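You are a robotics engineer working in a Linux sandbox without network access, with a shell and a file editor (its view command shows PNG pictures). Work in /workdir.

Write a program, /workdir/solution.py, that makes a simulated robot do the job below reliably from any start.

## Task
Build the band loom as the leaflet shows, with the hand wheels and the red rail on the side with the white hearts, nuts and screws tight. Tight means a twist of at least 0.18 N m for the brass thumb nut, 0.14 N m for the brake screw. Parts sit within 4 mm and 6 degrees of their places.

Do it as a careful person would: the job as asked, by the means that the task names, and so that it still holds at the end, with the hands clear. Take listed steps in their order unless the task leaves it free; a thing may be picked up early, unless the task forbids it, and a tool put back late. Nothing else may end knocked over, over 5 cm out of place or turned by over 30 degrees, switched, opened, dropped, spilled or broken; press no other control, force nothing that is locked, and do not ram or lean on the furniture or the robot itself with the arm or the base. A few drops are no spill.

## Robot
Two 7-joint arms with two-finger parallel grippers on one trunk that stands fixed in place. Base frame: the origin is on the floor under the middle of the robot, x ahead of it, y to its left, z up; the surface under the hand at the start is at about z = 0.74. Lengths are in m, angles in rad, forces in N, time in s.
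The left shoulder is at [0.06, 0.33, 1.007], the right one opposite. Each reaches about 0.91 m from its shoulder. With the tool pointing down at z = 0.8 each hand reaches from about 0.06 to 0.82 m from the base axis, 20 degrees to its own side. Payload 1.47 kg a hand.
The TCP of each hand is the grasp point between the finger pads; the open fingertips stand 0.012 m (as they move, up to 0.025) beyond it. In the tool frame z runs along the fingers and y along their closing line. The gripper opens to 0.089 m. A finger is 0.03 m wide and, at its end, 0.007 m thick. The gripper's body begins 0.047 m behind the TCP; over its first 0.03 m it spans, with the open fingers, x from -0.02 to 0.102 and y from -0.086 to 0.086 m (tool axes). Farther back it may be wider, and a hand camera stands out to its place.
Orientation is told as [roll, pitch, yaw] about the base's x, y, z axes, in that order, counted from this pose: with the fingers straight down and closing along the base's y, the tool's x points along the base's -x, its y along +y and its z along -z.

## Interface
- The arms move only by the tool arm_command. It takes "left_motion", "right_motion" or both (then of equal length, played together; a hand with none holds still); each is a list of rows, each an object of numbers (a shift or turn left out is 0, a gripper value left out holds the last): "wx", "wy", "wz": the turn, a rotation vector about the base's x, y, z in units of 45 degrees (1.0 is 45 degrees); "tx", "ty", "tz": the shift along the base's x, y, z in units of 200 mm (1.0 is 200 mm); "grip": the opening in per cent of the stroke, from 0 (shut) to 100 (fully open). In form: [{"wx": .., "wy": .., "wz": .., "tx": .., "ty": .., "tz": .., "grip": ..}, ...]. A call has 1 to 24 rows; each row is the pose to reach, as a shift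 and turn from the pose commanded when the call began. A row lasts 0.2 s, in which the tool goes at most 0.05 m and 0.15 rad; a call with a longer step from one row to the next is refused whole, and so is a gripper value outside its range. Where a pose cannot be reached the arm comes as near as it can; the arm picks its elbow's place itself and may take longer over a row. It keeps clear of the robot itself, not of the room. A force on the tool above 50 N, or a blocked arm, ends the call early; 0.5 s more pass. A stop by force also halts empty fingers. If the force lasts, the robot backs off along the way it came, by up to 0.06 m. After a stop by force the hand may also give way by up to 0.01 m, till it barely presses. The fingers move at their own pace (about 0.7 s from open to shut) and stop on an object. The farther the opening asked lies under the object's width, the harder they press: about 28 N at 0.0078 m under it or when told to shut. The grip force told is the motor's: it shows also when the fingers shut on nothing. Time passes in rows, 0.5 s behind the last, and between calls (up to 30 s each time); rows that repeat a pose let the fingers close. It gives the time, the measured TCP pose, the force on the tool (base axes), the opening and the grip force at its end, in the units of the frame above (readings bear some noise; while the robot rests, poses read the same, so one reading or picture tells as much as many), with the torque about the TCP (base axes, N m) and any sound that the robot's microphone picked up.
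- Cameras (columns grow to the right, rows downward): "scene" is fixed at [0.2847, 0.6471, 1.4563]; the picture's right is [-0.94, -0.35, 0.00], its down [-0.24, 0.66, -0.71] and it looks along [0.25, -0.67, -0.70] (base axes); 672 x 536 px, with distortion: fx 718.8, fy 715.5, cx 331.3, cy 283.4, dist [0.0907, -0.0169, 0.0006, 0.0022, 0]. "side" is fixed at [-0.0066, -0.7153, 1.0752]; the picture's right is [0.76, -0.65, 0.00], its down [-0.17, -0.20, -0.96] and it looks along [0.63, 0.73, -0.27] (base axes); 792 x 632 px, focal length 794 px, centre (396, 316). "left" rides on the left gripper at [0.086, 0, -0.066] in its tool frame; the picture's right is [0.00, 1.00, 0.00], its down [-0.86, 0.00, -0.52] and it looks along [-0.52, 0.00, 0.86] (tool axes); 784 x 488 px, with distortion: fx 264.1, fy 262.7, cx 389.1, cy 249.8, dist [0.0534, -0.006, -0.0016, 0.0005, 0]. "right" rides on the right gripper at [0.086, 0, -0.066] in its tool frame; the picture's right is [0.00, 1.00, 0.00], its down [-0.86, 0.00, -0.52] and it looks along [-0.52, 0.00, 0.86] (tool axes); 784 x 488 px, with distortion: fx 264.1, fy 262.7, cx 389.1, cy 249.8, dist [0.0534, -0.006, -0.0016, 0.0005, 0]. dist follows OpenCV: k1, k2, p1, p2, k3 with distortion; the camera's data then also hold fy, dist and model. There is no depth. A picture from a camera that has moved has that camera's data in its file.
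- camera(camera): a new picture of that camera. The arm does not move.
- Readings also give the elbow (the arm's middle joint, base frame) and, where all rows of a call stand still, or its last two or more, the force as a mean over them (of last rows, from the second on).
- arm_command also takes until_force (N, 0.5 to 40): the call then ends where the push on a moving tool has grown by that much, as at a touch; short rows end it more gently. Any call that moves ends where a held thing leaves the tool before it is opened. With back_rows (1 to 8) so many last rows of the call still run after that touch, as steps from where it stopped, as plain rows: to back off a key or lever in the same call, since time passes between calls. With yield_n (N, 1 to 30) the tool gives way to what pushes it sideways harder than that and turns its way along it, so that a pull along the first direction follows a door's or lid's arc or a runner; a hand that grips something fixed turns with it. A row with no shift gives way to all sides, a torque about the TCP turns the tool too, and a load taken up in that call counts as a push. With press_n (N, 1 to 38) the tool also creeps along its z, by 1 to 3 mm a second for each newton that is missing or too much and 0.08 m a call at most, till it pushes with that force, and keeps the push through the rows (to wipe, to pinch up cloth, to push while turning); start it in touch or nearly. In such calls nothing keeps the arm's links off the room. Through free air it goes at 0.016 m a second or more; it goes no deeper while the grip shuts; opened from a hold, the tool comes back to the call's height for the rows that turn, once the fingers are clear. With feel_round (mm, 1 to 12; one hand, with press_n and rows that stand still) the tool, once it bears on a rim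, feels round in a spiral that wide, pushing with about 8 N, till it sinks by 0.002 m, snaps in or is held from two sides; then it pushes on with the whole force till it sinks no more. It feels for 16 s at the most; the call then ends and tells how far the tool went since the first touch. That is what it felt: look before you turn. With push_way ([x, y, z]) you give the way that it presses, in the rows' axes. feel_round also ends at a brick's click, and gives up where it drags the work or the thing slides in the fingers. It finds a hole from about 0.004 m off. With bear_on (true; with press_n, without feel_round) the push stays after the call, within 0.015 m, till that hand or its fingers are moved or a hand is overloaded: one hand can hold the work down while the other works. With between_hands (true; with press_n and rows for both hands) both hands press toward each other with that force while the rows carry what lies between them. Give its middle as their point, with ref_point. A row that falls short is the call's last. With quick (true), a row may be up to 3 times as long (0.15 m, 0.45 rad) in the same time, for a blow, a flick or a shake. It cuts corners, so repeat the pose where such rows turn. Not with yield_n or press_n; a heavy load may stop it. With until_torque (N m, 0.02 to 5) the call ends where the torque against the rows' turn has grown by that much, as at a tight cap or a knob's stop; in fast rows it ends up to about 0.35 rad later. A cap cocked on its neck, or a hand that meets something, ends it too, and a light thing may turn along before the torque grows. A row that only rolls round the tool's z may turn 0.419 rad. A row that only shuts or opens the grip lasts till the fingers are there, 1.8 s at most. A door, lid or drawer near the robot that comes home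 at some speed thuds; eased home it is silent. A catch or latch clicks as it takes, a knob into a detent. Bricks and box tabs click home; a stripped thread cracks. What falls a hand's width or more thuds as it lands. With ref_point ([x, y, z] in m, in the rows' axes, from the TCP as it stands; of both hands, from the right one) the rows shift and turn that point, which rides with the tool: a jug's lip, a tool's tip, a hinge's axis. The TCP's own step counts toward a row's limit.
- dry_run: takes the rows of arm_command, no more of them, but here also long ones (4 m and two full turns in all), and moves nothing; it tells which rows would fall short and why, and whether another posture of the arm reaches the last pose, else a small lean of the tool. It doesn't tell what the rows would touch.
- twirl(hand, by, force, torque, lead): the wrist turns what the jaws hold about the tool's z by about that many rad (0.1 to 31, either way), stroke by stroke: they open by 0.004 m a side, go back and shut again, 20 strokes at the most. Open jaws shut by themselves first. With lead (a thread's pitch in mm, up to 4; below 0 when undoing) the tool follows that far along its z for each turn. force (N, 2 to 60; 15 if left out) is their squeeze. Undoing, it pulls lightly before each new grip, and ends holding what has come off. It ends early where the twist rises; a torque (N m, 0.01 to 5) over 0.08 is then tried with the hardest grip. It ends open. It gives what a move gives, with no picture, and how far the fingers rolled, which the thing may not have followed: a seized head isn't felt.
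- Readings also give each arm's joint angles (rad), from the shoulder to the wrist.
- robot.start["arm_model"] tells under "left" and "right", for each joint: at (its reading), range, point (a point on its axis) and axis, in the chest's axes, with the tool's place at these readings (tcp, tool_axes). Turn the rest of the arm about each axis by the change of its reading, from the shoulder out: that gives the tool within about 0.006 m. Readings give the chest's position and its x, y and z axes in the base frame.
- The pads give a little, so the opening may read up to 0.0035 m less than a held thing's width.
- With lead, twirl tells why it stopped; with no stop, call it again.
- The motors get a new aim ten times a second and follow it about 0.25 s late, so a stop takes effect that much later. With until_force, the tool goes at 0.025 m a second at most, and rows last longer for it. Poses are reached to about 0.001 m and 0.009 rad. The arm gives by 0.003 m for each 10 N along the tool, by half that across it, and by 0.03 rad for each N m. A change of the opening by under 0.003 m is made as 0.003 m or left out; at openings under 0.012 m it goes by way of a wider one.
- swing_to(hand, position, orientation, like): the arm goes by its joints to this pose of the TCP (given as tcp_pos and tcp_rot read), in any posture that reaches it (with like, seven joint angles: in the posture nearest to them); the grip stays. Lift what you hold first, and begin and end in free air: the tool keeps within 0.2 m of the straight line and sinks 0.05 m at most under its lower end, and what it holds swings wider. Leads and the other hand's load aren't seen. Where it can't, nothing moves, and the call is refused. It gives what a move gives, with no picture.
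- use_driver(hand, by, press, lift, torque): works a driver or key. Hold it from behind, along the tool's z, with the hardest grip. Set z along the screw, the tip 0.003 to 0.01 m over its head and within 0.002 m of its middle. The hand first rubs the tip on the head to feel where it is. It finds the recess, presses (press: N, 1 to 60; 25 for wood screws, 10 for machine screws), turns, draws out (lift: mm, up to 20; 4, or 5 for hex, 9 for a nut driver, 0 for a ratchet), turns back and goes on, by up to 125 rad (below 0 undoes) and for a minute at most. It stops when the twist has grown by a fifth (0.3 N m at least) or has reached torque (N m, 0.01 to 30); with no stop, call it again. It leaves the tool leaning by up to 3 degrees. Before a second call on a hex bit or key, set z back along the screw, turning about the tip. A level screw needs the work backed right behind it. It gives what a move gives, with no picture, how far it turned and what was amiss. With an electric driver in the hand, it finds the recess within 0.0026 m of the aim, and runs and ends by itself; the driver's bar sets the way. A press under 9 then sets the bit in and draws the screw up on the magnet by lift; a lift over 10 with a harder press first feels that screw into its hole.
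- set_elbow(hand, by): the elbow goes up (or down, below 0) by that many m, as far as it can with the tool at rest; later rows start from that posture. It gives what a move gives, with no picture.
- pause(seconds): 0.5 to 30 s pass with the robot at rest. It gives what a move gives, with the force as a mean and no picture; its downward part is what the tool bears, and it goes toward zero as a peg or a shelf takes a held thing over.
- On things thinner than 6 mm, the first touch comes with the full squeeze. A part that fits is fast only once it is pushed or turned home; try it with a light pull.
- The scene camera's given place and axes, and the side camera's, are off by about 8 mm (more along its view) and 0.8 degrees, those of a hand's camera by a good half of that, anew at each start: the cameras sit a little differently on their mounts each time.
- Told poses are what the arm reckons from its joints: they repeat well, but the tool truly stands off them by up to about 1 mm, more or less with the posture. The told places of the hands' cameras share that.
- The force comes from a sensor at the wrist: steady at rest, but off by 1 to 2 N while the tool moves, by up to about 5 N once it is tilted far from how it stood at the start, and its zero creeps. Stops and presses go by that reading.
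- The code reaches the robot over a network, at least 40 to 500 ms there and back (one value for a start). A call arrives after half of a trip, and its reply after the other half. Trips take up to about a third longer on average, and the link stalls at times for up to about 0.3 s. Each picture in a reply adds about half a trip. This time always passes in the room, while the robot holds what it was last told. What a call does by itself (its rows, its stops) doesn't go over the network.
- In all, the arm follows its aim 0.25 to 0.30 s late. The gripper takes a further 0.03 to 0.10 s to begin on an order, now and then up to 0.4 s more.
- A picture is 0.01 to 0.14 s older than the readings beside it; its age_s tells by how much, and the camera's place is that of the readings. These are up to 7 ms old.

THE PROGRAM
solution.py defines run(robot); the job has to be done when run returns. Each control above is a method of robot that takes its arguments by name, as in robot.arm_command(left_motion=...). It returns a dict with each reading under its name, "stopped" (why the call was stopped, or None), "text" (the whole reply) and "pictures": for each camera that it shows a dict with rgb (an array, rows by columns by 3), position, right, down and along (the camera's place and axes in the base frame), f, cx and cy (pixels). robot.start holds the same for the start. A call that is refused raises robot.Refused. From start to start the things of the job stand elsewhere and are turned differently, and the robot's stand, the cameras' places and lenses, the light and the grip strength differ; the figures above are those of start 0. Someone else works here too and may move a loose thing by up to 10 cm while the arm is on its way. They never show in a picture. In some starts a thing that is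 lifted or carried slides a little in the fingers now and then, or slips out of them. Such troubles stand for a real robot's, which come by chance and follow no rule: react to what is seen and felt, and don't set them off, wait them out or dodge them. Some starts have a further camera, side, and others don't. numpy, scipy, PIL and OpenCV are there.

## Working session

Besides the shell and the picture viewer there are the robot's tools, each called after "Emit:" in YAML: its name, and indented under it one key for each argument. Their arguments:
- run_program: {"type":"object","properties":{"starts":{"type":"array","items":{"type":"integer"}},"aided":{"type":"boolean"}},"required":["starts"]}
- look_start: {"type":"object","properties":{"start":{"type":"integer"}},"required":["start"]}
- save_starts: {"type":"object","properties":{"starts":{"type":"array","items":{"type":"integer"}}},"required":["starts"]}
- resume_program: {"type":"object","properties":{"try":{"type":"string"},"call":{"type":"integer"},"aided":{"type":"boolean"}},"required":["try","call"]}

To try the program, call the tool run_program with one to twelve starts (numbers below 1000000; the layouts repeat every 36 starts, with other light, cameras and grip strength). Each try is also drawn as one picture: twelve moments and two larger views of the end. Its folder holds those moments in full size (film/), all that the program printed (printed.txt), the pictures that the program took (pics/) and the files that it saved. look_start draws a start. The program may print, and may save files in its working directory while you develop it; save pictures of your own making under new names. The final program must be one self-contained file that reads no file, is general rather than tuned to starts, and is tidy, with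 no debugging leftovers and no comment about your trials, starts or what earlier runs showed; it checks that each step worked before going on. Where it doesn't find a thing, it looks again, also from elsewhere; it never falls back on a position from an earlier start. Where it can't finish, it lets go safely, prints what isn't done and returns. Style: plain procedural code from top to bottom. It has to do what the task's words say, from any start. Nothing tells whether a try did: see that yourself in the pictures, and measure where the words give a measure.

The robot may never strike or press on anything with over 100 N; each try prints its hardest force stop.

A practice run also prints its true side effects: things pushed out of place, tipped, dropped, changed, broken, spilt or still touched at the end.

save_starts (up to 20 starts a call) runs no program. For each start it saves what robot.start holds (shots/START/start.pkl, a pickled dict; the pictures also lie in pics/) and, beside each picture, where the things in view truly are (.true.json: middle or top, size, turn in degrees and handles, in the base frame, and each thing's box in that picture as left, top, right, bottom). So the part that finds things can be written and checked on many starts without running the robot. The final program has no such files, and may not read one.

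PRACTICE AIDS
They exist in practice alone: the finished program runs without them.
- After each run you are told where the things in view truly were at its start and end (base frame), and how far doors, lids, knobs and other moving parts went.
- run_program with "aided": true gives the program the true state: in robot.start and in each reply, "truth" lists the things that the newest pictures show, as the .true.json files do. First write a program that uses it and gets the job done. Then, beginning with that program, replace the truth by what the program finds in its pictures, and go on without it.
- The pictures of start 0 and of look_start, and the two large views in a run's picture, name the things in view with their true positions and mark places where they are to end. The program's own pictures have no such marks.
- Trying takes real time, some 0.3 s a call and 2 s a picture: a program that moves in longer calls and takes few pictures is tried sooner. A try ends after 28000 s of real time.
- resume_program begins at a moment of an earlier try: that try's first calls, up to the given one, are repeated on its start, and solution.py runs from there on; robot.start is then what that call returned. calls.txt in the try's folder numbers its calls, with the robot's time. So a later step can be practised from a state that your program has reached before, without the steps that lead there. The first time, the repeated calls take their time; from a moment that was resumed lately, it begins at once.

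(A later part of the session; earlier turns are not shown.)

```bash
cd /workdir && cat src/i_task.py src/f_survey.py src/b_model.py
```

```text
# ---------------------------------------------------------------- the loom

def seats():
    """The leaflet's steps 2 to 9: where each part goes, how far it slides in, and the twist that makes it tight."""
    base, rail = every("base")[0], every("red rail")[0]
    along, across = turn(Z, 90), turn(Y, 90)
    rows = [("notched post", base, (x, y, 18), along, 16, 0) for y in (-110, 110) for x in (68, -68)]
    rows += [("grooved post", base, (x, 0, 18), turn(Z, -90 * np.sign(x)), 105, 0) for x in (59, -59)]
    rows += [("warp beam", base, (0, 110, 38), across, 20, 0), ("cloth beam", base, (0, -110, 38), across, 20, 0)]
    rows += [("red rail", base, (-68, 0, 55), along, 37, 0), ("blue rail", base, (68, 0, 55), along, 37, 0)]
    rows += [("washer", base, (x, 0, 68), along, 25, 0) for x in (68, -68)]
    rows += [("nut", base, (x, 0, 85), along, 11, 0.26) for x in (68, -68)]
    rows += [("screw", rail, (x, 0, 11), along, 14, 0.2) for x in (110, -110)]
    rows += [("heddle", base, (0, 0, 45), along, 53, 0)]
    return [make_spot(on, pose(np.array(at) * MM, R), depth * MM, kind=kind, torque=torque,
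                      part=None, tight=not torque, turned=0, mishaps=0)
            for kind, on, at, R, depth, torque in rows]


def undone():
    return [seat for seat in S["seats"] if not (seat["part"] and seat["tight"])]


def recover():
    """Empties the hands and finds what is missing, after a look at the loom if it may have been pushed."""
    missing = [thing["last"][:3, 3] for thing in lost(S["things"])]
    if any(S["held"].values()) or (missing and covers("base", np.array(missing), 0.02).any()):
        check_loom()
    for hand in HANDS:
        if S["held"][hand]:
            put_aside(hand)
    for thing in lost(S["things"]):
        find_again(thing)


def work_on(seat):
    """Makes one move toward a seat: tightens its part, brings one to it, or sets one down for a better grip."""
    if seat["part"]:
        return fasten(seat)
    parts = loose(every(seat["kind"]))
    way = plan(parts, seat)
    if way["cost"] > 99:
        lose(min(parts, key=lambda part: part["merit"]))
        raise Blocked(f"no way to grip the {seat['kind']} was found")
    log("PLAN", seat["kind"], way["hand"], round(way["cost"], 1), "final" if way["spot"] is seat else "stop")
    end = way["take"]
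    try:
        pick_up(way)
        end = way["put"]
        set_down(way)
    except Trouble as trouble:
        if isinstance(trouble, Blocked) or S["held"][way["hand"]]:
            S["failed"].append((way["hand"], end))
        raise


def build():
    """Takes the leaflet's steps in their order, and after a mishap goes on from how things then stand."""
    for _ in range(120):
        try:
            recover()
            if not undone():
                check_loom()
                return
            checkpoint(undone()[0]["kind"])
            work_on(undone()[0])
        except (Trouble, S["robot"].Refused) as trouble:
            say("Trying again:", trouble)
            log("TROUBLE", trouble)
            seat = (undone() or S["seats"][-1:])[0]
            seat["mishaps"] += 1
            if seat["mishaps"] > 9:
                raise
    raise Trouble("there were too many moves")


def clear_hands():
    """Sets down what is still held, and takes both hands away from the work."""
    for hand in HANDS:
        for step in (put_aside, let_down, park):
            try:
                if S["held"][hand] or step is park:
                    step(hand)
            except (Trouble, S["robot"].Refused) as trouble:
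                print("While clearing the hands:", trouble)


def run(robot):
    try:
        set_up(robot)
        find_parts(look_round())
        S["seats"] = seats()
        build()
    except (Trouble, robot.Refused) as trouble:
        print("Giving up:", trouble)
    clear_hands()
    left = [seat["kind"] for seat in undone()] if S["seats"] else ["all parts"]
    print("Not done: " + ", ".join(left) if left else "The loom is built.")


# ---------------------------------------------------------------- the first look round

def set_up(robot):
    start = robot.start
    S.update(robot=robot, reading=start, arms=start["arm_model"], chest=np.array(start["chest position"]), things=[],
             seats=[], failed=[], held=dict.fromkeys(HANDS), mount=dict.fromkeys(HANDS, np.eye(4)), zero=dict.fromkeys(HANDS, np.zeros(7)),
             models={kind: make_model(shape) for kind, shape in SHAPES.items()})
    for hand in HANDS:
        move(hand, shifted(tool_pose(hand), Z * (1.1 - tool_pose(hand)[2, 3])), gap=FULL_GAP)
    for hand in HANDS:
        swing(hand, park_pose(hand))


def add(*kinds):
    things = [dict(kind=kind, pose=None) for kind in kinds]
    S["things"] += things
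    return things


def levelled(T, height):
    return pose([*T[:2, 3], height], turn(Z, np.degrees(np.arctan2(T[1, 0], T[0, 0]))))


def on_base(x, y, z=0):
    """A point given in mm from the middle of the base's top, with the hearts toward -x."""
    return apply(every("base")[0]["pose"], np.array([x, y, z]) * MM)


def find_base():
    """Finds the base and the leaflet from high above, and turns the base's frame by the hearts."""
    base, leaflet = add("base", "leaflet")
    views = []
    for hand, y in (("left", 0.05), ("left", 0.2), ("right", -0.15)):
        views += look(hand, np.array([0.58, y, MAT_Z]), 3, 0.43)
        find([base], views[::-1], (0.55, 0), (0.35, 0.4), 0.15)
        find([leaflet], views, (0.8, 0), 0.3, 0.15)
        if not lost(S["things"]):
            break
    else:
        raise Trouble("the base or the leaflet was not found")
    base["pose"] = levelled(base["pose"], BASE_Z)
    whiteness = [sum(at_pixels(view["rgb"], project(view, on_base(x, y))[0]).min().item()
                     for y in (-55, 55) for view in base["views"]) for x in (-69, 69)]
    if whiteness[1] > whiteness[0]:
        base["pose"] = base["pose"] @ pose(R=turn(Z, 180))
    return views


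def find_mat(views):
    """The mat is the green patch round the base."""
    x, y = np.meshgrid(np.arange(-500, 500, 4), np.arange(-700, 700, 4))
    points = apply(every("base")[0]["pose"], np.stack([x, y, np.full(x.shape, -24)], 2) * MM)
    votes = np.zeros(x.shape)
    for view in views:
        uv = project(view, points)[0]
        votes += at_pixels(view["free"], uv) * (has_colour(at_pixels(view["rgb"], uv), "green") - 0.4)
    green = cv2.morphologyEx((votes > 0.5).astype(np.uint8), cv2.MORPH_OPEN, np.ones((3, 3)))
    patch = max(cv2.findContours(green, cv2.RETR_EXTERNAL, cv2.CHAIN_APPROX_NONE)[0], key=cv2.contourArea)
    corners = cv2.boxPoints(cv2.minAreaRect(points[patch[:, 0, 1], patch[:, 0, 0], :2].astype(np.float32)))
    short = min(corners[1] - corners[0], corners[2] - corners[1], key=length)
    guess = pose([*corners.mean(0), MAT_Z], turn(Z, np.degrees(np.arctan2(short[1], short[0]))))
    fitted = fit_pose("mat", guess, views, known(), (8, 6, 4, 3, 2), (0.02, 0.02, 1e-5, 1e-5, 1e-5, 0.1))
    add("mat")[0]["pose"] = fitted


def look_round():
    """Takes pictures of the whole work place with both hands, and calibrates their cameras on the base."""
    views = find_base()
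    base, leaflet = S["things"]
    middle = on_base(0, 0)
    for hand, places in (("left", [(-0.12, 0.33), (0.1, 0.36), (0.2, 0.15)]), ("right", [(-0.1, -0.33), (0.1, -0.3)])):
        views += look(hand, middle, 4)
        for x, y in places:
            views += look(hand, middle + [x, y, 0], 2)
    for widest in (20, 28, 14):
        calibrate(views, np.geomspace(widest, 1.5, 40))
        worst = min(agreement("base", base["pose"], [view for view in views if view["hand"] == hand])[0] for hand in HANDS)
        if worst > 0.72:
            break
    if worst < SURE:
        raise Trouble("the cameras could not be calibrated")
    leaflet["pose"] = fit_pose("leaflet", leaflet["pose"], views, known([leaflet]), (8, 6, 4, 3))
    return views


def look_closer(point, count, distance):
    """Pictures of a place by the hand that is nearer to it, or else by the other."""
    for hand in sorted(HANDS, key=lambda hand: (not S["held"][hand], length(shoulder(hand) - point))):
        views = look(hand, point, count, distance)
        if views:
            return views
    return []


def seek(things, views, middle, reach, least=LIKELY):
    """Finds things in the views, looking closer where a fit is doubtful; tells whether all are found."""
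    for thorough in (False, True):
        doubtful = find(things, views, middle, reach, thorough=thorough)
        for c in doubtful[:len(lost(things)) + 2]:
            same = [thing for thing in lost(things) if thing["kind"] == c["kind"]]
            if same and not overlaps(c["kind"], c["pose"], known()):
                close = look_closer(c["pose"][:3, 3], 3, 0.15 + S["models"][c["kind"]]["size"] / 2)
                views += close
                find(lost(things), close + c["views"][:max(2 - len(close), 0)], c["pose"][:3, 3], 0.03, least, True)
        if not lost(things):
            return True
    return False


def seek_everywhere(things, views, first=0):
    """Searches the whole work place, with more pictures from elsewhere for as long as something is missing."""
    rounds = [([], LIKELY), ([(x, y) for y in (380, 130, -130, -380) for x in (-140, 170)], LIKELY - 0.04),
              ([(x, y) for y in (-460, -230, 0, 230, 460) for x in (-180, 40, 260)], LIKELY - 0.09)]
    for places, least in rounds[first:]:
        views += [view for x, y in places for view in look_closer(on_base(x, y, -24), 1, 0.24)]
        if seek(things, views[-22:], on_base(60, 0), (0.33, 0.58) if places else (0.31, 0.47), least):
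            return
    raise Trouble(f"the {lost(things)[0]['kind']} was not found")


def find_holder(thing):
    """A holder is under the thing that it holds."""
    kind = HOLDERS[thing["kind"]]
    along = thing["pose"][:3, 2 if S["models"][thing["kind"]]["round"] else 0]
    guess = pose(thing["pose"][:3, 3], turn(Z, np.degrees(np.arctan2(along[1], along[0]))))
    guess = levelled(guess, ground_under(guess[:3, 3]) - S["models"][kind]["low"][2])
    guess = fit_pose(kind, guess, thing["views"], known(), (3, 2), (0.001, 0.001, 1e-5, 1e-5, 1e-5, 0.01))
    add(kind)[0]["pose"] = guess


def find_parts(views):
    find_mat(views)
    held = add(*HOLDERS)
    seek_everywhere(held, views)
    for thing in held:
        find_holder(thing)
    for kinds in (["screw block"], ["red rail", "blue rail"], ["notched post"] * 4 + ["grooved post"] * 2,
                  ["washer"] * 2, ["nut"] * 2, ["screw"] * 2):
        seek_everywhere(add(*kinds), views)
    for thing in S["things"]:
        thing.pop("views", None)

# ---------------------------------------------------------------- solid models

def inside(model, points):
    """Which points lie in the model's solids."""
    p = points[:, None]
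    hit = ((p > model["boxes"][:, 0]) & (p < model["boxes"][:, 1])).all(2).any(1)
    r, z0, z1, x, y = model["drums"].T
    return hit | ((np.hypot(p[..., 0] - x, p[..., 1] - y) < r) & (p[..., 2] > z0) & (p[..., 2] < z1)).any(1)


def blocked(model, points, eye, margin):
    """Which sight lines from the points to the eye pass through the model, grown by the margin."""
    p, d = points[:, None], (eye - points)[:, None] + 1e-9
    a, b = (model["boxes"][:, 0] - margin - p) / d, (model["boxes"][:, 1] + margin - p) / d
    hit = (np.maximum(np.minimum(a, b).max(2), 0) < np.minimum(np.maximum(a, b).min(2), 1)).any(1)
    if len(model["drums"]):
        r, z0, z1, x, y = model["drums"].T
        px, py, flat = p[..., 0] - x, p[..., 1] - y, d[..., 0] ** 2 + d[..., 1] ** 2
        middle = -(px * d[..., 0] + py * d[..., 1]) / flat
        half = np.sqrt(np.maximum(middle ** 2 - (px * px + py * py - (r + margin) ** 2) / flat, 0))
        a, b = (z0 - margin - p[..., 2]) / d[..., 2], (z1 + margin - p[..., 2]) / d[..., 2]
        enter = np.maximum(np.maximum(np.minimum(a, b), middle - half), 0)
        hit |= (enter < np.minimum(np.minimum(np.maximum(a, b), middle + half), 1)).any(1)
    return hit


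def line_samples(a, b, spacing):
    """Rows of point, tangent and shift by the bevel along a line."""
    n = max(int(round(length(b - a) / spacing)), 1)
    return np.c_[a + (b - a) * (np.arange(n)[:, None] + 0.5) / n, np.tile(unit(b - a), (n, 1)), np.zeros((n, 3))]


def ring_samples(r, z, x, y, spacing):
    n = max(int(2 * np.pi * r / spacing), 10)
    a = np.arange(n) * 2 * np.pi / n
    return np.c_[x + r * np.cos(a), y + r * np.sin(a), np.full(n, z), -np.sin(a), np.cos(a), np.zeros((n, 4))]


def solid(boxes=(), drums=()):
    """Boxes and drums in mm as a model, with a box round each drum for the clearance tests."""
    boxes = np.array(boxes, float).reshape(-1, 3, 2).transpose(0, 2, 1) * MM
    drums = np.array(drums, float).reshape(-1, 5) * MM
    hulls = np.array(list(boxes) + [[[x - r, y - r, z0], [x + r, y + r, z1]] for r, z0, z1, x, y in drums])
    return dict(boxes=boxes, drums=drums, hulls=hulls)


def make_model(shape):
    """The solids of a shape, points on its edges and points in its body."""
    model = solid(shape.get("boxes", ()), shape.get("drums", ()))
    low, high = model["hulls"][:, 0].min(0), model["hulls"][:, 1].max(0)
    size = length(high - low)
    spacing = np.clip(size / 22, 2.5 * MM, 7 * MM)
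    edges = [ring_samples(r, z, x, y, spacing) for r, z0, z1, x, y in model["drums"] for z in (z0, z1)]
    for box in model["boxes"]:
        for axis, i, j in itertools.product(range(3), (0, 1), (0, 1)):
            ends = np.tile(box[np.roll([0, i, j], axis), range(3)], (2, 1))
            ends[:, axis] = box[:, axis]
            edges.append(line_samples(*ends, spacing))
    edges = np.vstack(edges)
    level = np.abs(edges[:, 5:6]) < 0.5
    u = np.where(level, Z, X)
    v = np.cross(edges[:, 3:6], u)
    corners = np.array([a * u + b * v for a in (-1, 1) for b in (-1, 1)])
    filled = np.array([inside(model, edges[:, :3] + 0.2 * MM * corner) for corner in corners])
    edges[:, 6:] = shape.get("bevel", 0.12) * MM * (corners * filled[..., None]).sum(0) * (2 - filled.sum(0))[:, None]
    edges = [edges[filled.sum(0) % 2 == 1]]
    edges += [ring_samples(*np.array(ring) * MM, spacing) for ring in shape.get("rings", ())]
    for x0, x1, y0, y1, z in shape.get("pits", ()):
        corners = np.array([(x0, y0, z), (x1, y0, z), (x1, y1, z), (x0, y1, z)]) * MM
        edges += [line_samples(corners[k - 1], corners[k], 4 * MM) for k in range(4)]
    body = low + (high - low) * np.random.default_rng(0).uniform(0.06, 0.94, (600, 3))
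    flips = np.array([np.eye(3)] + ([turn(shape["flip"], 180)] if "flip" in shape else []))
    body = body[inside(model, body)][:60]
    patches = [(body, shape["colour"])] + ([(np.outer(shape["shank"], Z * MM), "steel")] if "shank" in shape else [])
    return dict(model, edges=np.vstack(edges), body=body, patches=patches, size=size, spacing=spacing,
                low=low, high=high, radius=length(np.maximum(-low, high)), round=not len(model["boxes"]), flips=flips,
                colour=shape["colour"], rests=np.array(shape["rests"]), footed="footed" in shape,
                swaps=flips[:1] if "footed" in shape else flips)


def angles_to(model, R, others):
    """The angles in degrees from an orientation to others, not counting turns that change nothing."""
    between = np.swapaxes(others @ model["flips"][:, None], -1, -2) @ R
    cosine = between[..., 2, 2] if model["round"] else (np.trace(between, axis1=-2, axis2=-1) - 1) / 2
    return np.degrees(np.arccos(np.clip(cosine.max(0), -1, 1)))


def distinct(model, R, degrees):
    """The numbers of the orientations that differ from all earlier ones."""
    left, kept = np.arange(len(R)), []
    while len(left):
        kept.append(left[0])
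        left = left[angles_to(model, R[left[0]], R[left]) > degrees]
    return kept


def visible_edges(model, eye):
    """The edge and outline points that show from an eye given in the model's frame."""
    edges = [model["edges"]]
    for r, z0, z1, x, y in model["drums"]:
        away = np.hypot(eye[0] - x, eye[1] - y)
        if away > 1.5 * r:
            for a in np.arctan2(eye[1] - y, eye[0] - x) + np.array([-1, 1]) * np.arccos(r / away):
                foot = np.array([x + r * np.cos(a), y + r * np.sin(a), z0])
                edges.append(line_samples(foot, foot + Z * (z1 - z0), model["spacing"]))
    edges = np.vstack(edges)
    edges = edges[~blocked(model, edges[:, :3], eye, -0.1 * MM)]
    return np.c_[edges[:, :3] + edges[:, 6:], edges[:, 3:6]]


def outline_table(model):
    """For 12 x 24 viewing directions, 36 of the edge points that show."""
    if "table" not in model:
        ways = [turn(Z, 15 * j - 172.5) @ turn(Y, 15 * i + 7.5) @ Z for i in range(12) for j in range(24)]
        rows = [visible_edges(model, (0.3 + model["size"]) * way) for way in ways]
        model["table"] = np.array([e[np.linspace(0, len(e) - 1, 36).astype(int)] for e in rows], np.float32)
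    return model["table"]


def lowest(model, R):
    """How far the model reaches below its origin, for one orientation or many."""
    up = R[..., 2, :][..., None, :]
    middle, half = model["boxes"].mean(1), np.diff(model["boxes"], axis=1)[:, 0] / 2
    r, z0, z1, x, y = model["drums"].T
    boxes = (np.abs(up) * half - up * middle).sum(-1)
    drums = (r * np.hypot(up[..., 0], up[..., 1]) - np.minimum(up[..., 2] * z0, up[..., 2] * z1)
             - up[..., 0] * x - up[..., 1] * y)
    return np.concatenate([boxes, drums], -1).max(-1)


def tip_reach(gap):
    """How far the fingertips stand beyond the TCP at an opening."""
    return np.sqrt(0.055 ** 2 - (0.0355 - (FULL_GAP - gap) / 2) ** 2) - 0.030


def finger_boxes(gap):
    """The fingers (four boxes) and their links in the tool frame, in mm."""
    g, e = gap / 2 / MM, tip_reach(gap) / MM
    side = [(15, g, g + 7, e - 12, e), (16, g, g + 16, e - 42, e - 9), (15, g, g + 28, e - 60, e - 40),
            (13, 20, g + 52, -90, e - 56)]
    return [(-x, x, *sorted((s * y0, s * y1)), z0, z1) for x, y0, y1, z0, z1 in side for s in (-1, 1)]


def finger_model(gap):
    return solid(finger_boxes(gap))


def hand_model(gap):
    """Fingers, body, camera and wrist in the tool frame."""
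    return solid(finger_boxes(gap) + [(-31, 31, -55, 55, -160, -47), (68, 112, -16, 16, -100, -52),
                                      (30, 80, -8, 8, -130, -80), (-58, -30, -17, 17, -123, -77),
                                      (-45, 45, -50, 50, -300, -150)])


def placed_boxes(model, T):
    """Frames and half sizes of a model's boxes at one pose or many."""
    frames = T[..., None, :, :] @ pose(model["hulls"].mean(1))
    return frames, np.broadcast_to(np.diff(model["hulls"], axis=1)[:, 0] / 2, frames.shape[:-2] + (3,))


def gaps(boxes, others, far=0.03):
    """The free distance from each of the boxes to the nearest of the others, up to far."""
    frames, halves = boxes[0].reshape(-1, 4, 4), boxes[1].reshape(-1, 3)
    result, middles, radii = np.full(len(frames), far), frames[:, :3, 3].copy(), length(halves)
    for frame, half in zip(*others):
        t = (middles - frame[:3, 3]) @ frame[:3, :3]
        near = np.flatnonzero(length(np.maximum(np.abs(t) - half, 0)) - radii < result)
        if not len(near):
            continue
        axes = np.swapaxes(frames[near, :3, :3], 1, 2) @ frame[:3, :3]
        crossed = np.cross(axes[:, :, None], np.eye(3)).reshape(-1, 9, 3)
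        ways = np.concatenate([axes, np.broadcast_to(np.eye(3), axes.shape), crossed], 1)
        apart = (np.abs(ways @ t[near, :, None]) - np.abs(ways @ np.swapaxes(axes, 1, 2)) @ halves[near, :, None]
                 )[..., 0] - np.abs(ways) @ half
        apart = np.where(length(ways) > 0.05, apart / np.maximum(length(ways), 0.05), -1)
        result[near] = np.minimum(result[near], apart.max(1))
    return result.reshape(boxes[0].shape[:-2])
```

```bash
cd /workdir && cat src/c_arm.py
```

```text
# ---------------------------------------------------------------- the arms

def arm_poses(hand, joints):
    """Tool poses, joint places and joint axes for rows of joint angles."""
    arm = S["arms"][hand]
    R, t = np.tile(np.eye(3), (len(joints), 1, 1)), np.tile(S["chest"], (len(joints), 1))
    places, axes = [], []
    for axis, point, angle in zip(unit(np.array(arm["axis"])), np.array(arm["point"]), (joints - arm["at"]).T):
        places.append(R @ point + t)
        axes.append(R @ axis)
        K = np.cross(np.eye(3), axis)
        R = R @ (np.eye(3) + np.sin(angle)[:, None, None] * K + (1 - np.cos(angle))[:, None, None] * K @ K)
        t = places[-1] - R @ point
    return pose(R @ arm["tcp"] + t, R @ np.array(arm["tool_axes"]).T), np.stack(places, 1), np.stack(axes, 1)


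def shoulder(hand):
    return S["chest"] + S["arms"][hand]["point"][0]


def solve_arm(hand, T):
    """Elbow-up joint angles that come nearest to each tool pose, and by how much they miss it."""
    sense = np.sign(S["arms"][hand]["axis"][0][2])
    wrist = T[:, :3, 3] - 0.15 * T[:, :3, 2] - shoulder(hand)
    bearing = np.arctan2(wrist[:, 1], wrist[:, 0])
    joints = np.tile([0, 0.2, 0, 1.8, 0, 1.2, 0], (len(T), 1))
    joints[:, 0] = sense * bearing
    joints[:, 6] = sense * (bearing - np.arctan2(-T[:, 0, 1], T[:, 1, 1]) + np.pi)
    low, high = np.array([[-2.8, -1.2, 0, 0.64, -1.9, 0.25, -9], [2.8, 1.6, 0, 3.0, 1.9, 2.8, 9]])
    for _ in range(14):
        now, places, axes = arm_poses(hand, joints)
        error = np.c_[T[:, :3, 3] - now[:, :3, 3], 0.15 * np.cross(now[:, :3, :3], T[:, :3, :3], axis=1).sum(2)]
        J = np.concatenate([np.cross(axes, now[:, None, :3, 3] - places), 0.3 * axes], 2)
        pull = (J @ error[..., None])[..., 0]
        J[((joints <= low) & (pull <= 0)) | ((joints >= high) & (pull >= 0))] = 0
        step = (J @ np.linalg.solve(np.swapaxes(J, 1, 2) @ J + 2e-4 * np.eye(6), error[..., None]))[..., 0]
        joints = np.clip(joints + step / np.maximum(np.abs(step).max(1, keepdims=True) / 0.5, 1), low, high)
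    joints[:, 6] = (joints[:, 6] + np.pi) % (2 * np.pi) - np.pi
    return joints, length(error) + (np.einsum("nij,nij->n", now[:, :3, :3], T[:, :3, :3]) < 2)


def in_reach(hand, T):
    """Joint angles for tool poses, and which of them are reached with room to spare at the wrist."""
    joints, miss = solve_arm(hand, T)
    return joints, (miss < 1 * MM) & (np.abs(joints[:, 6]) < 2.75)


def other_hand(hand):
    return HANDS[1 - HANDS.index(hand)]


def arm_room(hand, joints, around):
    """The free room of the forearm among things, and of the wrist in front of the other arm."""
    places = arm_poses(hand, joints)[1]
    along = places[:, 4] - places[:, 3]
    side = unit(np.cross(Z, along) + 1e-6)
    frames = pose(places[:, 3] + along / 2, np.stack([unit(along), side, np.cross(unit(along), side)], 2))
    halves = np.c_[length(along) / 2 + 0.06, np.tile([0.085, 0.065], (len(joints), 1))]
    apart = length(places[:, 4:, :2] - shoulder(other_hand(hand))[:2]).min(1)
    return np.minimum(gaps((frames, halves), around), apart - 0.235)


def obstacles(without=()):
    """The boxes of the robot's columns and of all things, the lost ones where they were last."""
    skipped = list(without) + list(S["held"].values())
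    placed = [(t["kind"], t.get("last") if t["pose"] is None else t["pose"]) for t in S["things"]
              if t["kind"] != "mat" and not any(t is other for other in skipped)]
    parts = [placed_boxes(S["models"][kind], T) for kind, T in placed if T is not None]
    parts += [placed_boxes(solid([(-75, 75, -75, 75, -270, 70)]), pose(shoulder(hand))) for hand in HANDS]
    return np.concatenate([p[0] for p in parts]), np.concatenate([p[1] for p in parts])


def floors():
    parts = [placed_boxes(solid([(-2000, 2000, -2000, 2000, -200, 0)]), pose(TABLE_Z * Z))]
    parts += [placed_boxes(S["models"]["mat"], t["pose"]) for t in every("mat")]
    return np.concatenate([p[0] for p in parts]), np.concatenate([p[1] for p in parts])


def hand_room(T, gap, around, far=0.03):
    """The least free room of the hand at tool poses; the fingers may come closer to things than its body."""
    boxes = placed_boxes(hand_model(gap), T)
    spare = np.where(np.arange(boxes[0].shape[-3]) < 4, 0, 3 * MM)
    to_floor = gaps(boxes, floors(), 0.008) - 2 * spare
    return np.minimum(gaps(boxes, around, far) - spare, np.where(to_floor > 1 * MM, 1, to_floor - 1 * MM)).min(-1)


def every(kind):
    return [t for t in S["things"] if t["kind"] == kind and t["pose"] is not None]


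def joint_state(hand):
    """The told tool pose, and how it shifts and turns with each joint."""
    reading = S["reading"]
    T = pose(reading[hand + "_tcp_pos"], Rotation.from_euler("xyz", reading[hand + "_tcp_rot"]).as_matrix() @ TOOL_AT_ZERO)
    _, places, axes = arm_poses(hand, np.array([reading[hand + "_joint angles"]]))
    return T, np.c_[np.cross(axes[0], T[:3, 3] - places[0]), axes[0]].T


def tool_pose(hand):
    told, levers = joint_state(hand)
    return nudged(told, levers @ S["zero"][hand])


def finger_gap(hand):
    return S["reading"][hand + "_finger_gap"]


def contact_force(hand):
    return np.array(S["reading"][hand + "_contact_force"])


def command(control, **arguments):
    """Calls one of the robot's controls and keeps its readings."""
    reply = getattr(S["robot"], control)(**arguments)
    if "left_tcp_pos" in reply:
        S["reading"] = reply
    return reply


def rows_from(start, poses):
    steps = [step_between(start, T) / np.repeat([0.2, np.pi / 4], 3) for T in poses]
    return [dict(zip(("tx", "ty", "tz", "wx", "wy", "wz"), map(float, step))) for step in steps]


def move(hand, goals, gap=None, pace=1.0, rest=0, **options):
    """Moves in straight lines through the goals; tells why the move was stopped, if it was."""
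    path, last = [], tool_pose(hand)
    for goal in np.reshape(goals, (-1, 4, 4)):
        step = step_between(last, goal)
        n = int(max(length(step[:3]) / 0.046, length(step[3:]) / 0.14) / pace) + 1
        path += [nudged(last, step * (k + 1) / n) for k in range(n)]
        last = goal
    path += [last] * rest
    for first in range(0, len(path), 20):
        start, some = tool_pose(hand), path[first:first + 20]
        if first:
            some.insert(0, path[first - 1])
        rows = rows_from(start, some)
        if gap is not None:
            rows = [dict(row, grip=float(np.clip(100 * gap / FULL_GAP, 0, 100))) for row in rows]
        stopped = command("arm_command", **{hand + "_motion": rows}, **options)["stopped"]
        held, miss = S["held"][hand], step_between(some[-1], tool_pose(hand))
        if held and finger_gap(hand) < max(held["width"] - 5 * MM, held["width"] / 2):
            S["held"][hand], held["last"] = None, tool_pose(hand) @ held["in_hand"]
            held["last"][2, 3] = ground_under(held["last"][:3, 3]) + lowest(S["models"][held["kind"]], held["last"][:3, :3])
            raise Trouble(f"the {held['kind']} slipped out of the fingers")
        if stopped or length(miss[:3]) > 6 * MM or length(miss[3:]) > 0.04:
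            return stopped or "fell short"
    return None


def grip(hand, gap):
    move(hand, tool_pose(hand), gap=gap)


def natural_joints(hand):
    """The arm's joint angles with the elbow up, at the pose it has."""
    joints = solve_arm(hand, tool_pose(hand)[None])[0][0]
    joints[6] += 2 * np.pi * np.round((S["reading"][hand + "_joint angles"][6] - joints[6]) / (2 * np.pi))
    return joints


def swing(hand, T):
    """Goes to a pose in free air and takes up the elbow-up posture there."""
    command("swing_to", hand=hand, position=T[:3, 3].tolist(), like=solve_arm(hand, T[None])[0][0].tolist(),
            orientation=Rotation.from_matrix(T[:3, :3] @ TOOL_AT_ZERO).as_euler("xyz").tolist())


def path_room(hand, path, gap, around):
    """The free room of a hand, and of what it holds, at each tool pose."""
    held = S["held"][hand]
    room = np.minimum(hand_room(path, gap, around), gaps(placed_boxes(hand_model(gap), path), floors()).min(1))
    if held:
        boxes = placed_boxes(S["models"][held["kind"]], path @ held["in_hand"])
        room = np.minimum(room, np.minimum(gaps(boxes, around), gaps(boxes, floors())).min(1))
    return room


def free_path(hand, goal, gap):
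    """The lowest free path to the goal: up, across by the joints, and down."""
    start, held = tool_pose(hand), S["held"][hand]
    around = obstacles()
    first, last = natural_joints(hand), solve_arm(hand, goal[None])[0][0]
    best, under = (-1, None), 0.03
    if held:
        ends = np.array([start, goal]) @ held["in_hand"]
        under = max(under, *([start[2, 3], goal[2, 3]] - ends[:, 2, 3] + lowest(S["models"][held["kind"]], ends[:, :3, :3])))
    heights = CRUISE_Z + under + np.array([0, 0.03, 0.06, 0.09, 0.12, 0.16, 0.2, 0.26])
    for height in [0] * int(length(goal[:2, 3] - start[:2, 3]) < 0.04) + list(heights):
        raised = np.array([shifted(T, Z * max(height - T[2, 3], 0)) for T in (start, goal)])
        knots = [first, *solve_arm(hand, raised)[0], last]
        knots[1][6] += 2 * np.pi * np.round((first[6] - knots[1][6]) / (2 * np.pi))
        knots[2][6] += 2 * np.pi * np.round((last[6] - knots[2][6]) / (2 * np.pi))
        legs = [a + (b - a) * np.linspace(0, 1, int(np.abs(b - a).max() / 0.025) + 2)[1:, None]
                for a, b in zip(knots, knots[1:])]
        joints = np.vstack(legs)
        path = arm_poses(hand, joints)[0]
        room = np.minimum(path_room(hand, path, gap, around), arm_room(hand, joints, around))
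        from_ends = np.minimum(length(path[:, :2, 3] - start[:2, 3]), length(path[:, :2, 3] - goal[:2, 3]))
        need = np.clip(min(room[0], room[-1]) - 2 * MM + from_ends / 3, -1, 0.018)
        if (room - need).min() > best[0]:
            best = ((room - need).min(), path)
        if best[0] >= 0:
            break
    if best[0] < -8 * MM:
        raise Blocked("no free path")
    kept = [start]
    for T, following in zip(best[1], best[1][1:]):
        step = step_between(kept[-1], following)
        bend = unit(T[:3, 3] - kept[-1][:3, 3]) @ unit(following[:3, 3] - T[:3, 3])
        if length(step[:3]) > 0.045 or length(step[3:]) > 0.135 or (bend < 0.8 and length(step[:3]) > 0.015):
            kept.append(T)
    return np.array(kept[1:] + [goal])


def park_pose(hand):
    side = np.sign(shoulder(hand)[1])
    return pose((0.33, side * 0.52, 1.06), turn(Z, 180 + side * 35) @ TOOL_AT_ZERO)


def park(hand):
    if length(tool_pose(hand)[:3, 3] - park_pose(hand)[:3, 3]) > 0.02:
        cross(hand, park_pose(hand), None, 0)


def travel(hand, goal, gap=None, rest=1):
    """Takes the hand to a pose through free air, with the other hand out of the way."""
    park(other_hand(hand))
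    cross(hand, goal, gap, rest)


def make_room(hand):
    """Draws a hand that has got stuck away from the other arm, if nothing is in the way."""
    here = tool_pose(hand)
    away = unit((here[:3, 3] - shoulder(other_hand(hand))) * [1, 1, 0])
    path = shifted(here, np.outer([0.015, 0.03, 0.045], away))
    if path_room(hand, path, finger_gap(hand), obstacles()).min() > 5 * MM:
        move(hand, path[-1])


def cross(hand, goal, gap, rest):
    for attempt in range(3):
        if attempt == 2:
            make_room(hand)
        sag = arm_poses(hand, natural_joints(hand)[None])[1][0, 3, 2] - S["reading"][hand + "_elbow"][2]
        if sag > 0.04:
            command("set_elbow", hand=hand, by=float(sag))
        path = free_path(hand, goal, max(finger_gap(hand), gap or 0))
        stopped = move(hand, path, gap=gap, rest=rest)
        if stopped != "fell short":
            break
    if stopped:
        raise (Blocked if stopped == "fell short" else Trouble)(f"the {hand} hand was stopped on its way: {stopped}")
```

```bash
cd /workdir && cat src/e_find.py
```

```text
# ---------------------------------------------------------------- finding things

def covers(kind, points, margin):
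    """Which points lie over the mat or the base, grown by the margin."""
    over = np.zeros(len(points), bool)
    for thing in every(kind):
        reach = S["models"][kind]["boxes"][0, 1, :2] + margin
        over |= (np.abs(apply(inverse(thing["pose"]), points)[:, :2]) < reach).all(1)
    return over


def grounds(middle, reach, step, margin):
    """Grid points round a place, on each surface that may bear a thing there."""
    x, y = np.meshgrid(*(np.arange(-r, r + step, step) for r in np.broadcast_to(reach, 2)))
    points = np.c_[x.ravel() + middle[0], y.ravel() + middle[1], np.zeros(x.size)]
    if not every("mat"):
        return points + MAT_Z * Z
    off_base = ~covers("base", points, -margin)
    return np.vstack([points[off_base & ~covers("mat", points, -margin)] + TABLE_Z * Z,
                      points[off_base & covers("mat", points, margin)] + MAT_Z * Z,
                      points[covers("base", points, margin)] + BASE_Z * Z])


def ground_under(point):
    return BASE_Z if covers("base", point[None], 0)[0] else MAT_Z if covers("mat", point[None], 0)[0] else TABLE_Z


def orientations(model, step, leaning):
    """The orientations in which a thing may lie, or else lean."""
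    ups = model["rests"]
    if leaning:
        slopes = [a for a in np.arange(0, 360, 22.5) if a % 90 or model["round"]]
        ups = [turn(axis, a) @ up for axis, up in ((Y, Z), (X, Z))[:2 - model["round"]] for a in slopes]
    headings = turn(Z, np.arange(0, 360, 180 / np.ceil(min(model["size"] / step * 1.2, 45))))
    R = np.concatenate([headings @ turn_onto(up, Z) for up in ups])
    return R[distinct(model, R, 3 if len(headings) > 40 else 7)]


def search_step(model):
    return np.clip(model["size"] / 14, 2.5 * MM, 8 * MM)


def prepared(view, colour, others):
    """A view with its distances to the edges of a colour, and the depth at which known things block it."""
    depth = np.where(view["free"], np.float32(9), np.float32(0))
    for thing in others:
        if thing["kind"] not in ("mat", "base", "leaflet"):
            for box in S["models"][thing["kind"]]["hulls"]:
                uv, local = project(view, apply(thing["pose"], list(itertools.product(*box.T))))
                if local[:, 2].min() > 0.02:
                    covered = cv2.fillConvexPoly(np.zeros(depth.shape, np.uint8), cv2.convexHull(uv.astype(np.int32)), 1)
                    np.minimum(depth, local[:, 2].max(), out=depth, where=covered > 0)
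    coloured = has_colour(view["rgb"], colour).astype(np.uint8)
    distances = edge_distances(view, coloured)
    return dict(view, distances=distances, depth=depth.astype(np.float16),
                nearest=np.where(cv2.dilate(coloured, np.ones((7, 7))), distances.min(0), np.uint8(255)))


def in_sight(view, points):
    """Which points a prepared view shows, their pixels and their depths."""
    uv, local = project(view, points)
    return (at_pixels(view["depth"], uv) > local[..., 2]) & (local[..., 2] > 0.03), uv, local[..., 2]


def match(model, poses, views, slack, least=-1):
    """How well the outline at each pose lies on edges in the views; poses that fall under the least are given up."""
    tally, alive = np.zeros((len(poses), 2)), np.ones(len(poses), bool)
    for view in views:
        shown = np.flatnonzero(alive)
        shown = shown[in_sight(view, poses[shown, :3, 3])[0] | (model["size"] > 0.1)]
        for first in range(0, len(shown), 4000):
            some = shown[first:first + 4000]
            tally[some] += np.transpose(outline_match(model, poses[some], view, slack))
        alive &= tally[:, 1] > least * tally[:, 0] - 0.2
    return alive * tally[:, 1] / (tally[:, 0] + 0.6)


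def guesses(model, views, middle, reach, thorough):
    """Poses on a grid round a place at which the model may be, the likeliest first."""
    step = search_step(model)
    thickness = np.sort(model["high"] - model["low"])[1]
    ground = grounds(middle, reach, step, min(model["size"] / 3, 0.03))
    choices = [(ground, orientations(model, step, False))]
    if thorough:
        choices.append((ground, orientations(model, step, True)))
    elif model["size"] < 0.05:
        brink = covers("mat", ground, 0.02) & ~covers("mat", ground, -0.01)
        choices.append((ground[brink], orientations(model, step, True)))
    poses, scores = np.zeros((0, 4, 4)), np.zeros(0)
    for points, R in choices:
        heights = np.round(lowest(model, R), 3)
        for height in np.unique(heights):
            seeds, votes = points + height * Z, np.zeros((2, len(points)))
            for view in views:
                shown, uv, depth = in_sight(view, seeds)
                near = at_pixels(view["nearest"], uv)
                votes += [shown, shown & (near < 255) & (near * depth / view["f"] / 4 < thickness / 2 + step)]
            seeds = seeds[(votes[1] >= min(len(views), 2)) & (votes[1] >= 0.5 * votes[0])]
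            for some in np.array_split(seeds, len(seeds) * np.sum(heights == height) // 40000 + 1):
                fresh = pose(some[:, None], R[heights == height]).reshape(-1, 4, 4)
                poses, scores = np.concatenate([poses, fresh]), np.r_[scores, match(model, fresh, views, step, 0.35)]
                best = np.argsort(-scores)[:min(np.count_nonzero(scores), 20000)]
                poses, scores = poses[best], scores[best]
    return poses


def polished(model, poses, views):
    """The best matching pose round each of these rough ones, and its match."""
    random = np.random.default_rng(0)
    for reach in search_step(model) * np.array([0.9, 0.45, 0.25]):
        steps = random.uniform(-reach, reach, (90, 4)) * (np.arange(90) > 0)[:, None]
        tries = pose(poses[:, None, :3, 3] + steps[:, :3] * [1, 1, 0.3],
                     turn(Z, np.degrees(steps[:, 3] / model["radius"])) @ poses[:, None, :3, :3])
        scores = match(model, tries.reshape(-1, 4, 4), views, reach / 2).reshape(len(poses), -1)
        poses = tries[np.arange(len(poses)), scores.argmax(1)]
    return poses, scores.max(1)


def laid_flat(model, T):
    """The pose in which the thing rests on the surface under it, if it nearly does."""
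    ups = (model["flips"] @ model["rests"].T).transpose(0, 2, 1).reshape(-1, 3)
    up = T[2, :3]
    if model["round"]:
        ups = np.c_[np.outer(length(ups[:, :2]), unit(up[:2])), ups[:, 2]]
    rest = ups[np.argmax(ups @ up)]
    if rest @ up < 0.96:
        return None
    R = turn_onto(T[:3, :3] @ rest, Z) @ T[:3, :3]
    return pose([*T[:2, 3], ground_under(T[:3, 3]) + lowest(model, R)], R)


def settle(kind, T, views, others):
    """Fits a thing as it lies flat and as it leans; gives the merit and the pose of the more credible fit."""
    model, fits = S["models"][kind], []
    free = fit_pose(kind, T, views, others, (3, 3, 2, 1.5))
    flat = laid_flat(model, T)
    flat = laid_flat(model, free) if flat is None else pose(T[:3, 3], flat[:3, :3])
    if flat is not None:
        flat = fit_pose(kind, flat, views, others, (3, 2, 1.5, 1.5), (0.02, 0.02, 3e-4, 1e-4, 1e-4, 0.5))
        fits.append((merit(kind, flat, views, others) - hovering(kind, flat), flat))
    fits.append((merit(kind, free, views, others) - hovering(kind, free) - 0.05, free))
    return max(fits, key=lambda fit: fit[0])


def hovering(kind, T):
    """What speaks against a pose that touches no surface or sinks into one, unless it is at a seat."""
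    if any(length(spot_pose(seat)[:2, 3] - T[:2, 3]) < 4 * MM for seat in empty_seats(kind)):
        return 0
    below = [level for level in (TABLE_Z, MAT_Z, BASE_Z) if level <= ground_under(T[:3, 3]) + 0.009]
    height = T[2, 3] - lowest(S["models"][kind], T[:3, :3]) - np.array(below)
    return (np.clip(20 * (height - 2 * MM), 0, 0.12) + np.clip(25 * (-height - 1 * MM), 0, 0.5)).min()


def look_alikes(model, T):
    """Other poses in which the thing would fill much the same room: turned over or round, or slid along."""
    extent, middle = model["high"] - model["low"], (model["high"] + model["low"]) / 2
    if model["size"] < 0.06:
        bulk, R = model["body"].mean(0), orientations(model, 0.003, False)
        poses = pose(apply(T, bulk) - R @ bulk, R)
        poses[:, 2, 3] = ground_under(T[:3, 3]) + lowest(model, R)
        return np.concatenate([poses, [T @ pose(2 * bulk[2] * Z, turn(X, 180))]])
    R = Rotation.create_group("O").as_matrix()
    R = np.concatenate([[np.eye(3)], R[np.abs(np.abs(R) @ extent - extent).max(1) < 5 * MM]])
    poses = [T @ pose(middle - r @ middle, r) for r in R[distinct(model, R, 10)]]
    poses = np.array([other for other in poses if (laid_flat(model, other) is None) == (laid_flat(model, T) is None)])
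    slides = np.arange(-48, 49, 4) * MM if model["size"] > 0.1 else [0]
    return shifted(poses[:, None], np.outer(slides, T[:3, np.argmax(extent)])).reshape(-1, 4, 4)


def overlaps(kind, T, others):
    """Whether a thing at a pose would lie in one of the others, or under the leaflet."""
    body = apply(T, S["models"][kind]["body"])
    for other in others:
        model, local = S["models"][other["kind"]], apply(inverse(other["pose"]), body)
        within = blocked(model, local, 9 * other["pose"][2, :3], 0) if other["kind"] == "leaflet" else inside(model, local)
        if within.mean() > {"base": 0.45, "leaflet": 0.6, "mat": 1}.get(other["kind"], 0.25):
            return True
    return False


def nearest_views(views, point, count):
    """The prepared views that show a point from nearest by."""
    showing = [view for view in views if in_sight(view, point)[0]]
    return sorted(showing, key=lambda view: length(project(view, point)[1]))[:count]


def empty_seats(kind):
    return [seat for seat in S["seats"] if seat["kind"] == kind and seat["on"]["pose"] is not None and not seat["part"]]


def likely_poses(kind, middle, reach):
    """Sets of poses near a place: where lost things of this kind were, and from down in each empty seat up to its rim."""
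    sets = [thing["last"][None] for thing in lost(S["things"]) if thing["kind"] == kind and "last" in thing]
    for seat in empty_seats(kind):
        rises = np.arange(-THREAD * bool(seat["torque"]), min(seat["depth"], 0.025), 0.003)
        sets.append(shifted(spot_pose(seat), np.outer(rises, Z)))
    return [poses for poses in sets if (np.abs(poses[0, :2, 3] - middle[:2]) < np.add(reach, 0.01)).all()]


def candidates(kind, views, middle, reach, thorough, count):
    """The best fitting thing of this kind at each of the likeliest places."""
    model, others, places, found = S["models"][kind], known(), [], []
    views = [prepared(view, model["colour"], others) for view in views]
    poses = guesses(model, views, middle, reach, thorough)
    for T in likely_poses(kind, middle, reach):
        near = nearest_views(views, T[0, :3, 3], 6)
        if near:
            places.append((*polished(model, T, near), near))
    while len(poses) and len(places) < 3 * count + 2:
        here = length(poses[:, :3, 3] - poses[0, :3, 3]) < min(0.4 * model["size"], 0.03)
        tries, poses = poses[here][:300], poses[~here]
        near = nearest_views(views, tries[0, :3, 3], 6)
        if near and not overlaps(kind, tries[0], others):
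            places.append((*polished(model, tries[distinct(model, tries[:, :3, :3], 25)[:6]], near), near))
    for tries, scores, near in sorted(places, key=lambda place: -place[1].max()):
        tries = tries[np.argsort(-scores)[:3]]
        if len(found) == count or overlaps(kind, tries[0], [c for c in found if c["merit"] > SURE]):
            continue
        fits = [settle(kind, T, near, others) for T in tries]
        score, T = max(fits, key=lambda fit: fit[0])
        if score > 0.3:
            tries = look_alikes(model, T)
            tries = polished(model, tries, near)[0] if len(tries) < 25 else tries
            tries = sorted(tries, key=lambda T: -merit(kind, T, near[:3], others, 4))[:3]
            score, T = max(fits + [settle(kind, T, near, others) for T in tries], key=lambda fit: fit[0])
        found.append(dict(kind=kind, pose=T, merit=score, views=[dict(view, distances=None, depth=None, nearest=None) for view in near[:4]]))
    return found


def merit(kind, T, views, others, radius=2.5):
    score, count = agreement(kind, T, views, others, radius, np.inf if S["models"][kind]["round"] else 1.5)
    return score * count / (count + 0.25)


def known(without=()):
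    return [t for t in S["things"] if t["pose"] is not None and not any(t is w for w in without)]


def find(things, views, middle, reach, least=SURE, thorough=False):
    """Gives the things that have no pose the best fitting ones near a place; tells the doubtful fits left over."""
    kinds = [thing["kind"] for thing in lost(things)]
    found = [c for kind in sorted(set(kinds)) for c in candidates(kind, views, middle, reach, thorough, len(kinds) + 2)]
    found.sort(key=lambda c: -c["merit"])
    for c in found:
        waiting = [thing for thing in lost(things) if thing["kind"] == c["kind"]]
        if waiting and c["merit"] > least and not overlaps(c["kind"], c["pose"], known()):
            waiting[0].update(c)
            if S["models"][c["kind"]]["footed"]:
                tell_foot(waiting[0])
    return [c for c in found if c["merit"] > 0.25 and not overlaps(c["kind"], c["pose"], known())]


def tell_foot(thing):
    """A post's foot is the end that it was before; else the lower end or, if it has toppled, the one nearer the mat."""
    T, last, mat = thing["pose"], thing.get("last"), every("mat")[0]
    ends = apply(inverse(mat["pose"]) @ T, np.outer([-0.03, 0.03], Z))
    upright = np.diff(3 * ends[:, 2] + (np.abs(ends[:, :2]) - S["models"]["mat"]["high"][:2]).max(1))[0]
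    if last is not None and abs(last[:3, 2] @ T[:3, 2]) > 0.7:
        upright = last[:3, 2] @ T[:3, 2]
    if upright < 0:
        thing["pose"] = T @ pose(R=turn(Y, 180))
    if abs(T[2, 2]) < 0.8:
        thing["toppled"] = True


def lost(things):
    return [thing for thing in things if thing["pose"] is None]


def look(hand, target, count, distance=0.26):
    """Takes pictures of a place from sides that differ as much as the arm allows."""
    ray = CAMERA_AXES @ unit(np.array([0, -0.3, 1]))
    downward = turn(Y, np.degrees(np.arcsin(-ray[0]))) @ TOOL_AT_ZERO
    leans = [np.eye(3)] + [turn(turn(Z, a) @ X, b) for a in range(0, 360, 30) for b in (18, 33, 48)]
    R = (np.array(leans)[:, None] @ turn(Z, np.arange(0, 360, 30)) @ downward).reshape(-1, 3, 3)
    R = R[R[:, 2, 2] < -0.7]
    tools, rays = pose(target - R @ (CAMERA_AT + distance * ray), R), R @ ray
    joints, usable = in_reach(hand, tools)
    around = obstacles()
    usable &= (hand_room(tools, FULL_GAP, around) > 0.015) & (arm_room(hand, joints, around) > 0.015)
    for other in known():
        if length(other["pose"][:3, 3] - target) > 0.03 and other["kind"] not in ("mat", "base"):
            back = inverse(other["pose"])
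            usable &= ~blocked(S["models"][other["kind"]], apply(back, target - distance * rays), apply(back, target), 0)
    views, fresh = [], np.full(len(R), 2.0)
    while len(views) < count and usable.any():
        effort = np.abs(joints - natural_joints(hand)).max(1)
        k = np.argmax(np.where(usable, fresh - 0.2 * effort - 2 * np.abs(rays[:, 2] + 0.92) - R[:, 2, 2], -9))
        usable[k] = False
        try:
            travel(hand, tools[k], None if S["held"][hand] else FULL_GAP)
        except Blocked:
            continue
        views.append(take_view(hand))
        apart = np.arccos(np.clip((np.einsum("nij,ij->n", R, R[k]) - 1) / 2, -1, 1))
        fresh = np.minimum(fresh, np.minimum(length(rays - rays[k]) / 0.6, 1) + np.minimum(apart / 1.4, 1))
    return views


def calibrate(views, radii):
    """Finds how the cameras sit on their mounts and how far the joints read off, together with the base's pose."""
    base = every("base")[0]
    prior = np.diag(1 / np.square([1, 1, 1e-6, 1e-6, 1e-6, 1] + 2 * ([0.0015] * 6 + [0.0003] * 7)))
    for radius in radii:
        offsets = [np.r_[step_between(S["mount"][hand], np.eye(4)), -S["zero"][hand]] for hand in HANDS]
        H, g = prior.copy(), prior @ np.concatenate([np.zeros(6), *offsets])
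        for view in views:
            edges = shown_edges(S["models"]["base"], base["pose"], view, known([base]))
            edges = edges[np.abs(edges[:, 2]) < 1e-4]
            if len(edges) > 30:
                e = edge_misses(edges, base["pose"], view, radius)
                shift, spin = view["levers"][:3].T, view["levers"][3:].T
                by_joints = -e["by_thing"] @ np.c_[shift + np.cross(spin, base["pose"][:3, 3] - view["tool"][:3, 3]), spin].T
                J = np.hstack([e["by_thing"]] + [np.c_[e["by_camera"], by_joints] * (view["hand"] == hand) for hand in HANDS])
                H, g = H + J.T * e["weight"] @ J, g + J.T * e["weight"] @ e["miss"]
        steps = np.linalg.solve(H, g)
        base["pose"] = nudged(base["pose"], steps[:6])
        for hand, step in zip(HANDS, steps[6:].reshape(2, 13)):
            S["mount"][hand] = S["mount"][hand] @ nudged(np.eye(4), step[:6])
            S["zero"][hand] = S["zero"][hand] + step[6:]
        for view in views:
            place_view(view)
```

```bash
cd /workdir && ls runs | tail -40; cat dev/res.sh; cat dev/p2.py; cat dev/ed.py; cat dev/fl.sh; cat dev/tr.sh; cat dev/top.py
```

```text
016_start72
016_start73
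016_start75
016_start77
017_start72
018_start113
018_start114
018_start117
018_start120
018_start124
018_start125
018_start126
018_start127
018_start129
018_start131
018_start138
019_start126
020_start146
020_start149
020_start152
020_start158
020_start159
020_start164
020_start167
020_start170
020_start173
020_start174
020_start177
021_start184
021_start185
021_start187
021_start190
021_start191
021_start193
021_start195
021_start198
021_start202
021_start203
021_start204
drops
#!/bin/bash
# res.sh run call upto
sed "s#STATE#/workdir/runs/$1/state$2.pkl#; s#UPTO#$3#" /workdir/dev/res.py > /workdir/solution.py
import sys; sys.path.insert(0,'/workdir/dev')
from top import *
offline()
for run,call in zip(sys.argv[1::2],sys.argv[2::2]):
    restore(run,call); seat=undone()[0]; thing=loose(every(seat['kind']))[0]
    g=grips_of(thing['kind']); print(thing['kind'],{round(w*1000,1):(int((g['widths']==w).sum()),g['costs'][g['widths']==w].min().round(2)) for w in np.unique(g['widths'])})
    for _ in range(7):
        t=time.time(); way=plan([thing],seat); print('  ',show(way),desc(spot_pose(way['spot'])),f'{time.time()-t:.0f}s')
        if way['spot'] is seat or way['cost']>99: break
        thing['pose']=way['put']@inverse(way['grip'])
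def sub(f,a,b,n=1):
    f=f if f.startswith('/') else '/workdir/'+f
    s=open(f).read(); assert s.count(a)>=1,(f,a); open(f,'w').write(s.replace(a,b) if n==0 else s.replace(a,b,n))
def put(f,name,text):
    """replace a whole top-level function"""
    import re
    f='/workdir/'+f; s=open(f).read(); m=re.search(r'^def '+name+r'\(.*?(?=^def |^# ---|\Z)',s,re.S|re.M); assert m,name
    end=m.end()==len(s)
    open(f,'w').write((s[:m.start()]+(text.strip('\n')+('\n' if end else '\n\n\n') if text else '')+s[m.end():]).rstrip('\n')+'\n')
#!/bin/bash
grep -v "^\[.*\] #\|have\|checkpoint\|^\[.*\]      \[" /workdir/runs/$1/log.txt | cut -c7-170
#!/bin/bash
grep "TROUBLE\|found again\|Traceback\|REFUSED" /workdir/runs/$1/log.txt | cut -c7-150
"""top view of a state: top.py run call ..."""
import sys; sys.path.insert(0,'/workdir/dev')
from synth import *
def restore(run,call):
    S.update(pickle.load(open(f'/workdir/runs/{run}/state{call}.pkl','rb')))
def top():
    im=np.full((620,1100,3),235,np.uint8)
    px=lambda p:np.c_[550-p[:,1]*1000+30,(0.9-p[:,0])*1000].astype(np.int32)
    for t in sorted(known(),key=lambda t:t['pose'][2,3]-(t['kind']=='mat')):
        col={'mat':(60,120,70),'base':(90,110,170),'red rail':(200,50,40),'blue rail':(40,60,200),'leaflet':(255,255,255)}.get(t['kind'],(200,170,110))
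        for box in S['models'][t['kind']]['hulls']:
            h=cv2.convexHull(px(apply(t['pose'],list(itertools.product(*box.T)))))
            cv2.fillConvexPoly(im,h,col); cv2.polylines(im,[h],True,(0,0,0))
    return im
if __name__=='__main__':
    offline(); ims=[]
    for run,call in zip(sys.argv[1::2],sys.argv[2::2]):
        restore(run,call); ims.append(top())
    cv2.imwrite('pics/a.png',np.vstack(ims)[:,:,::-1])
```

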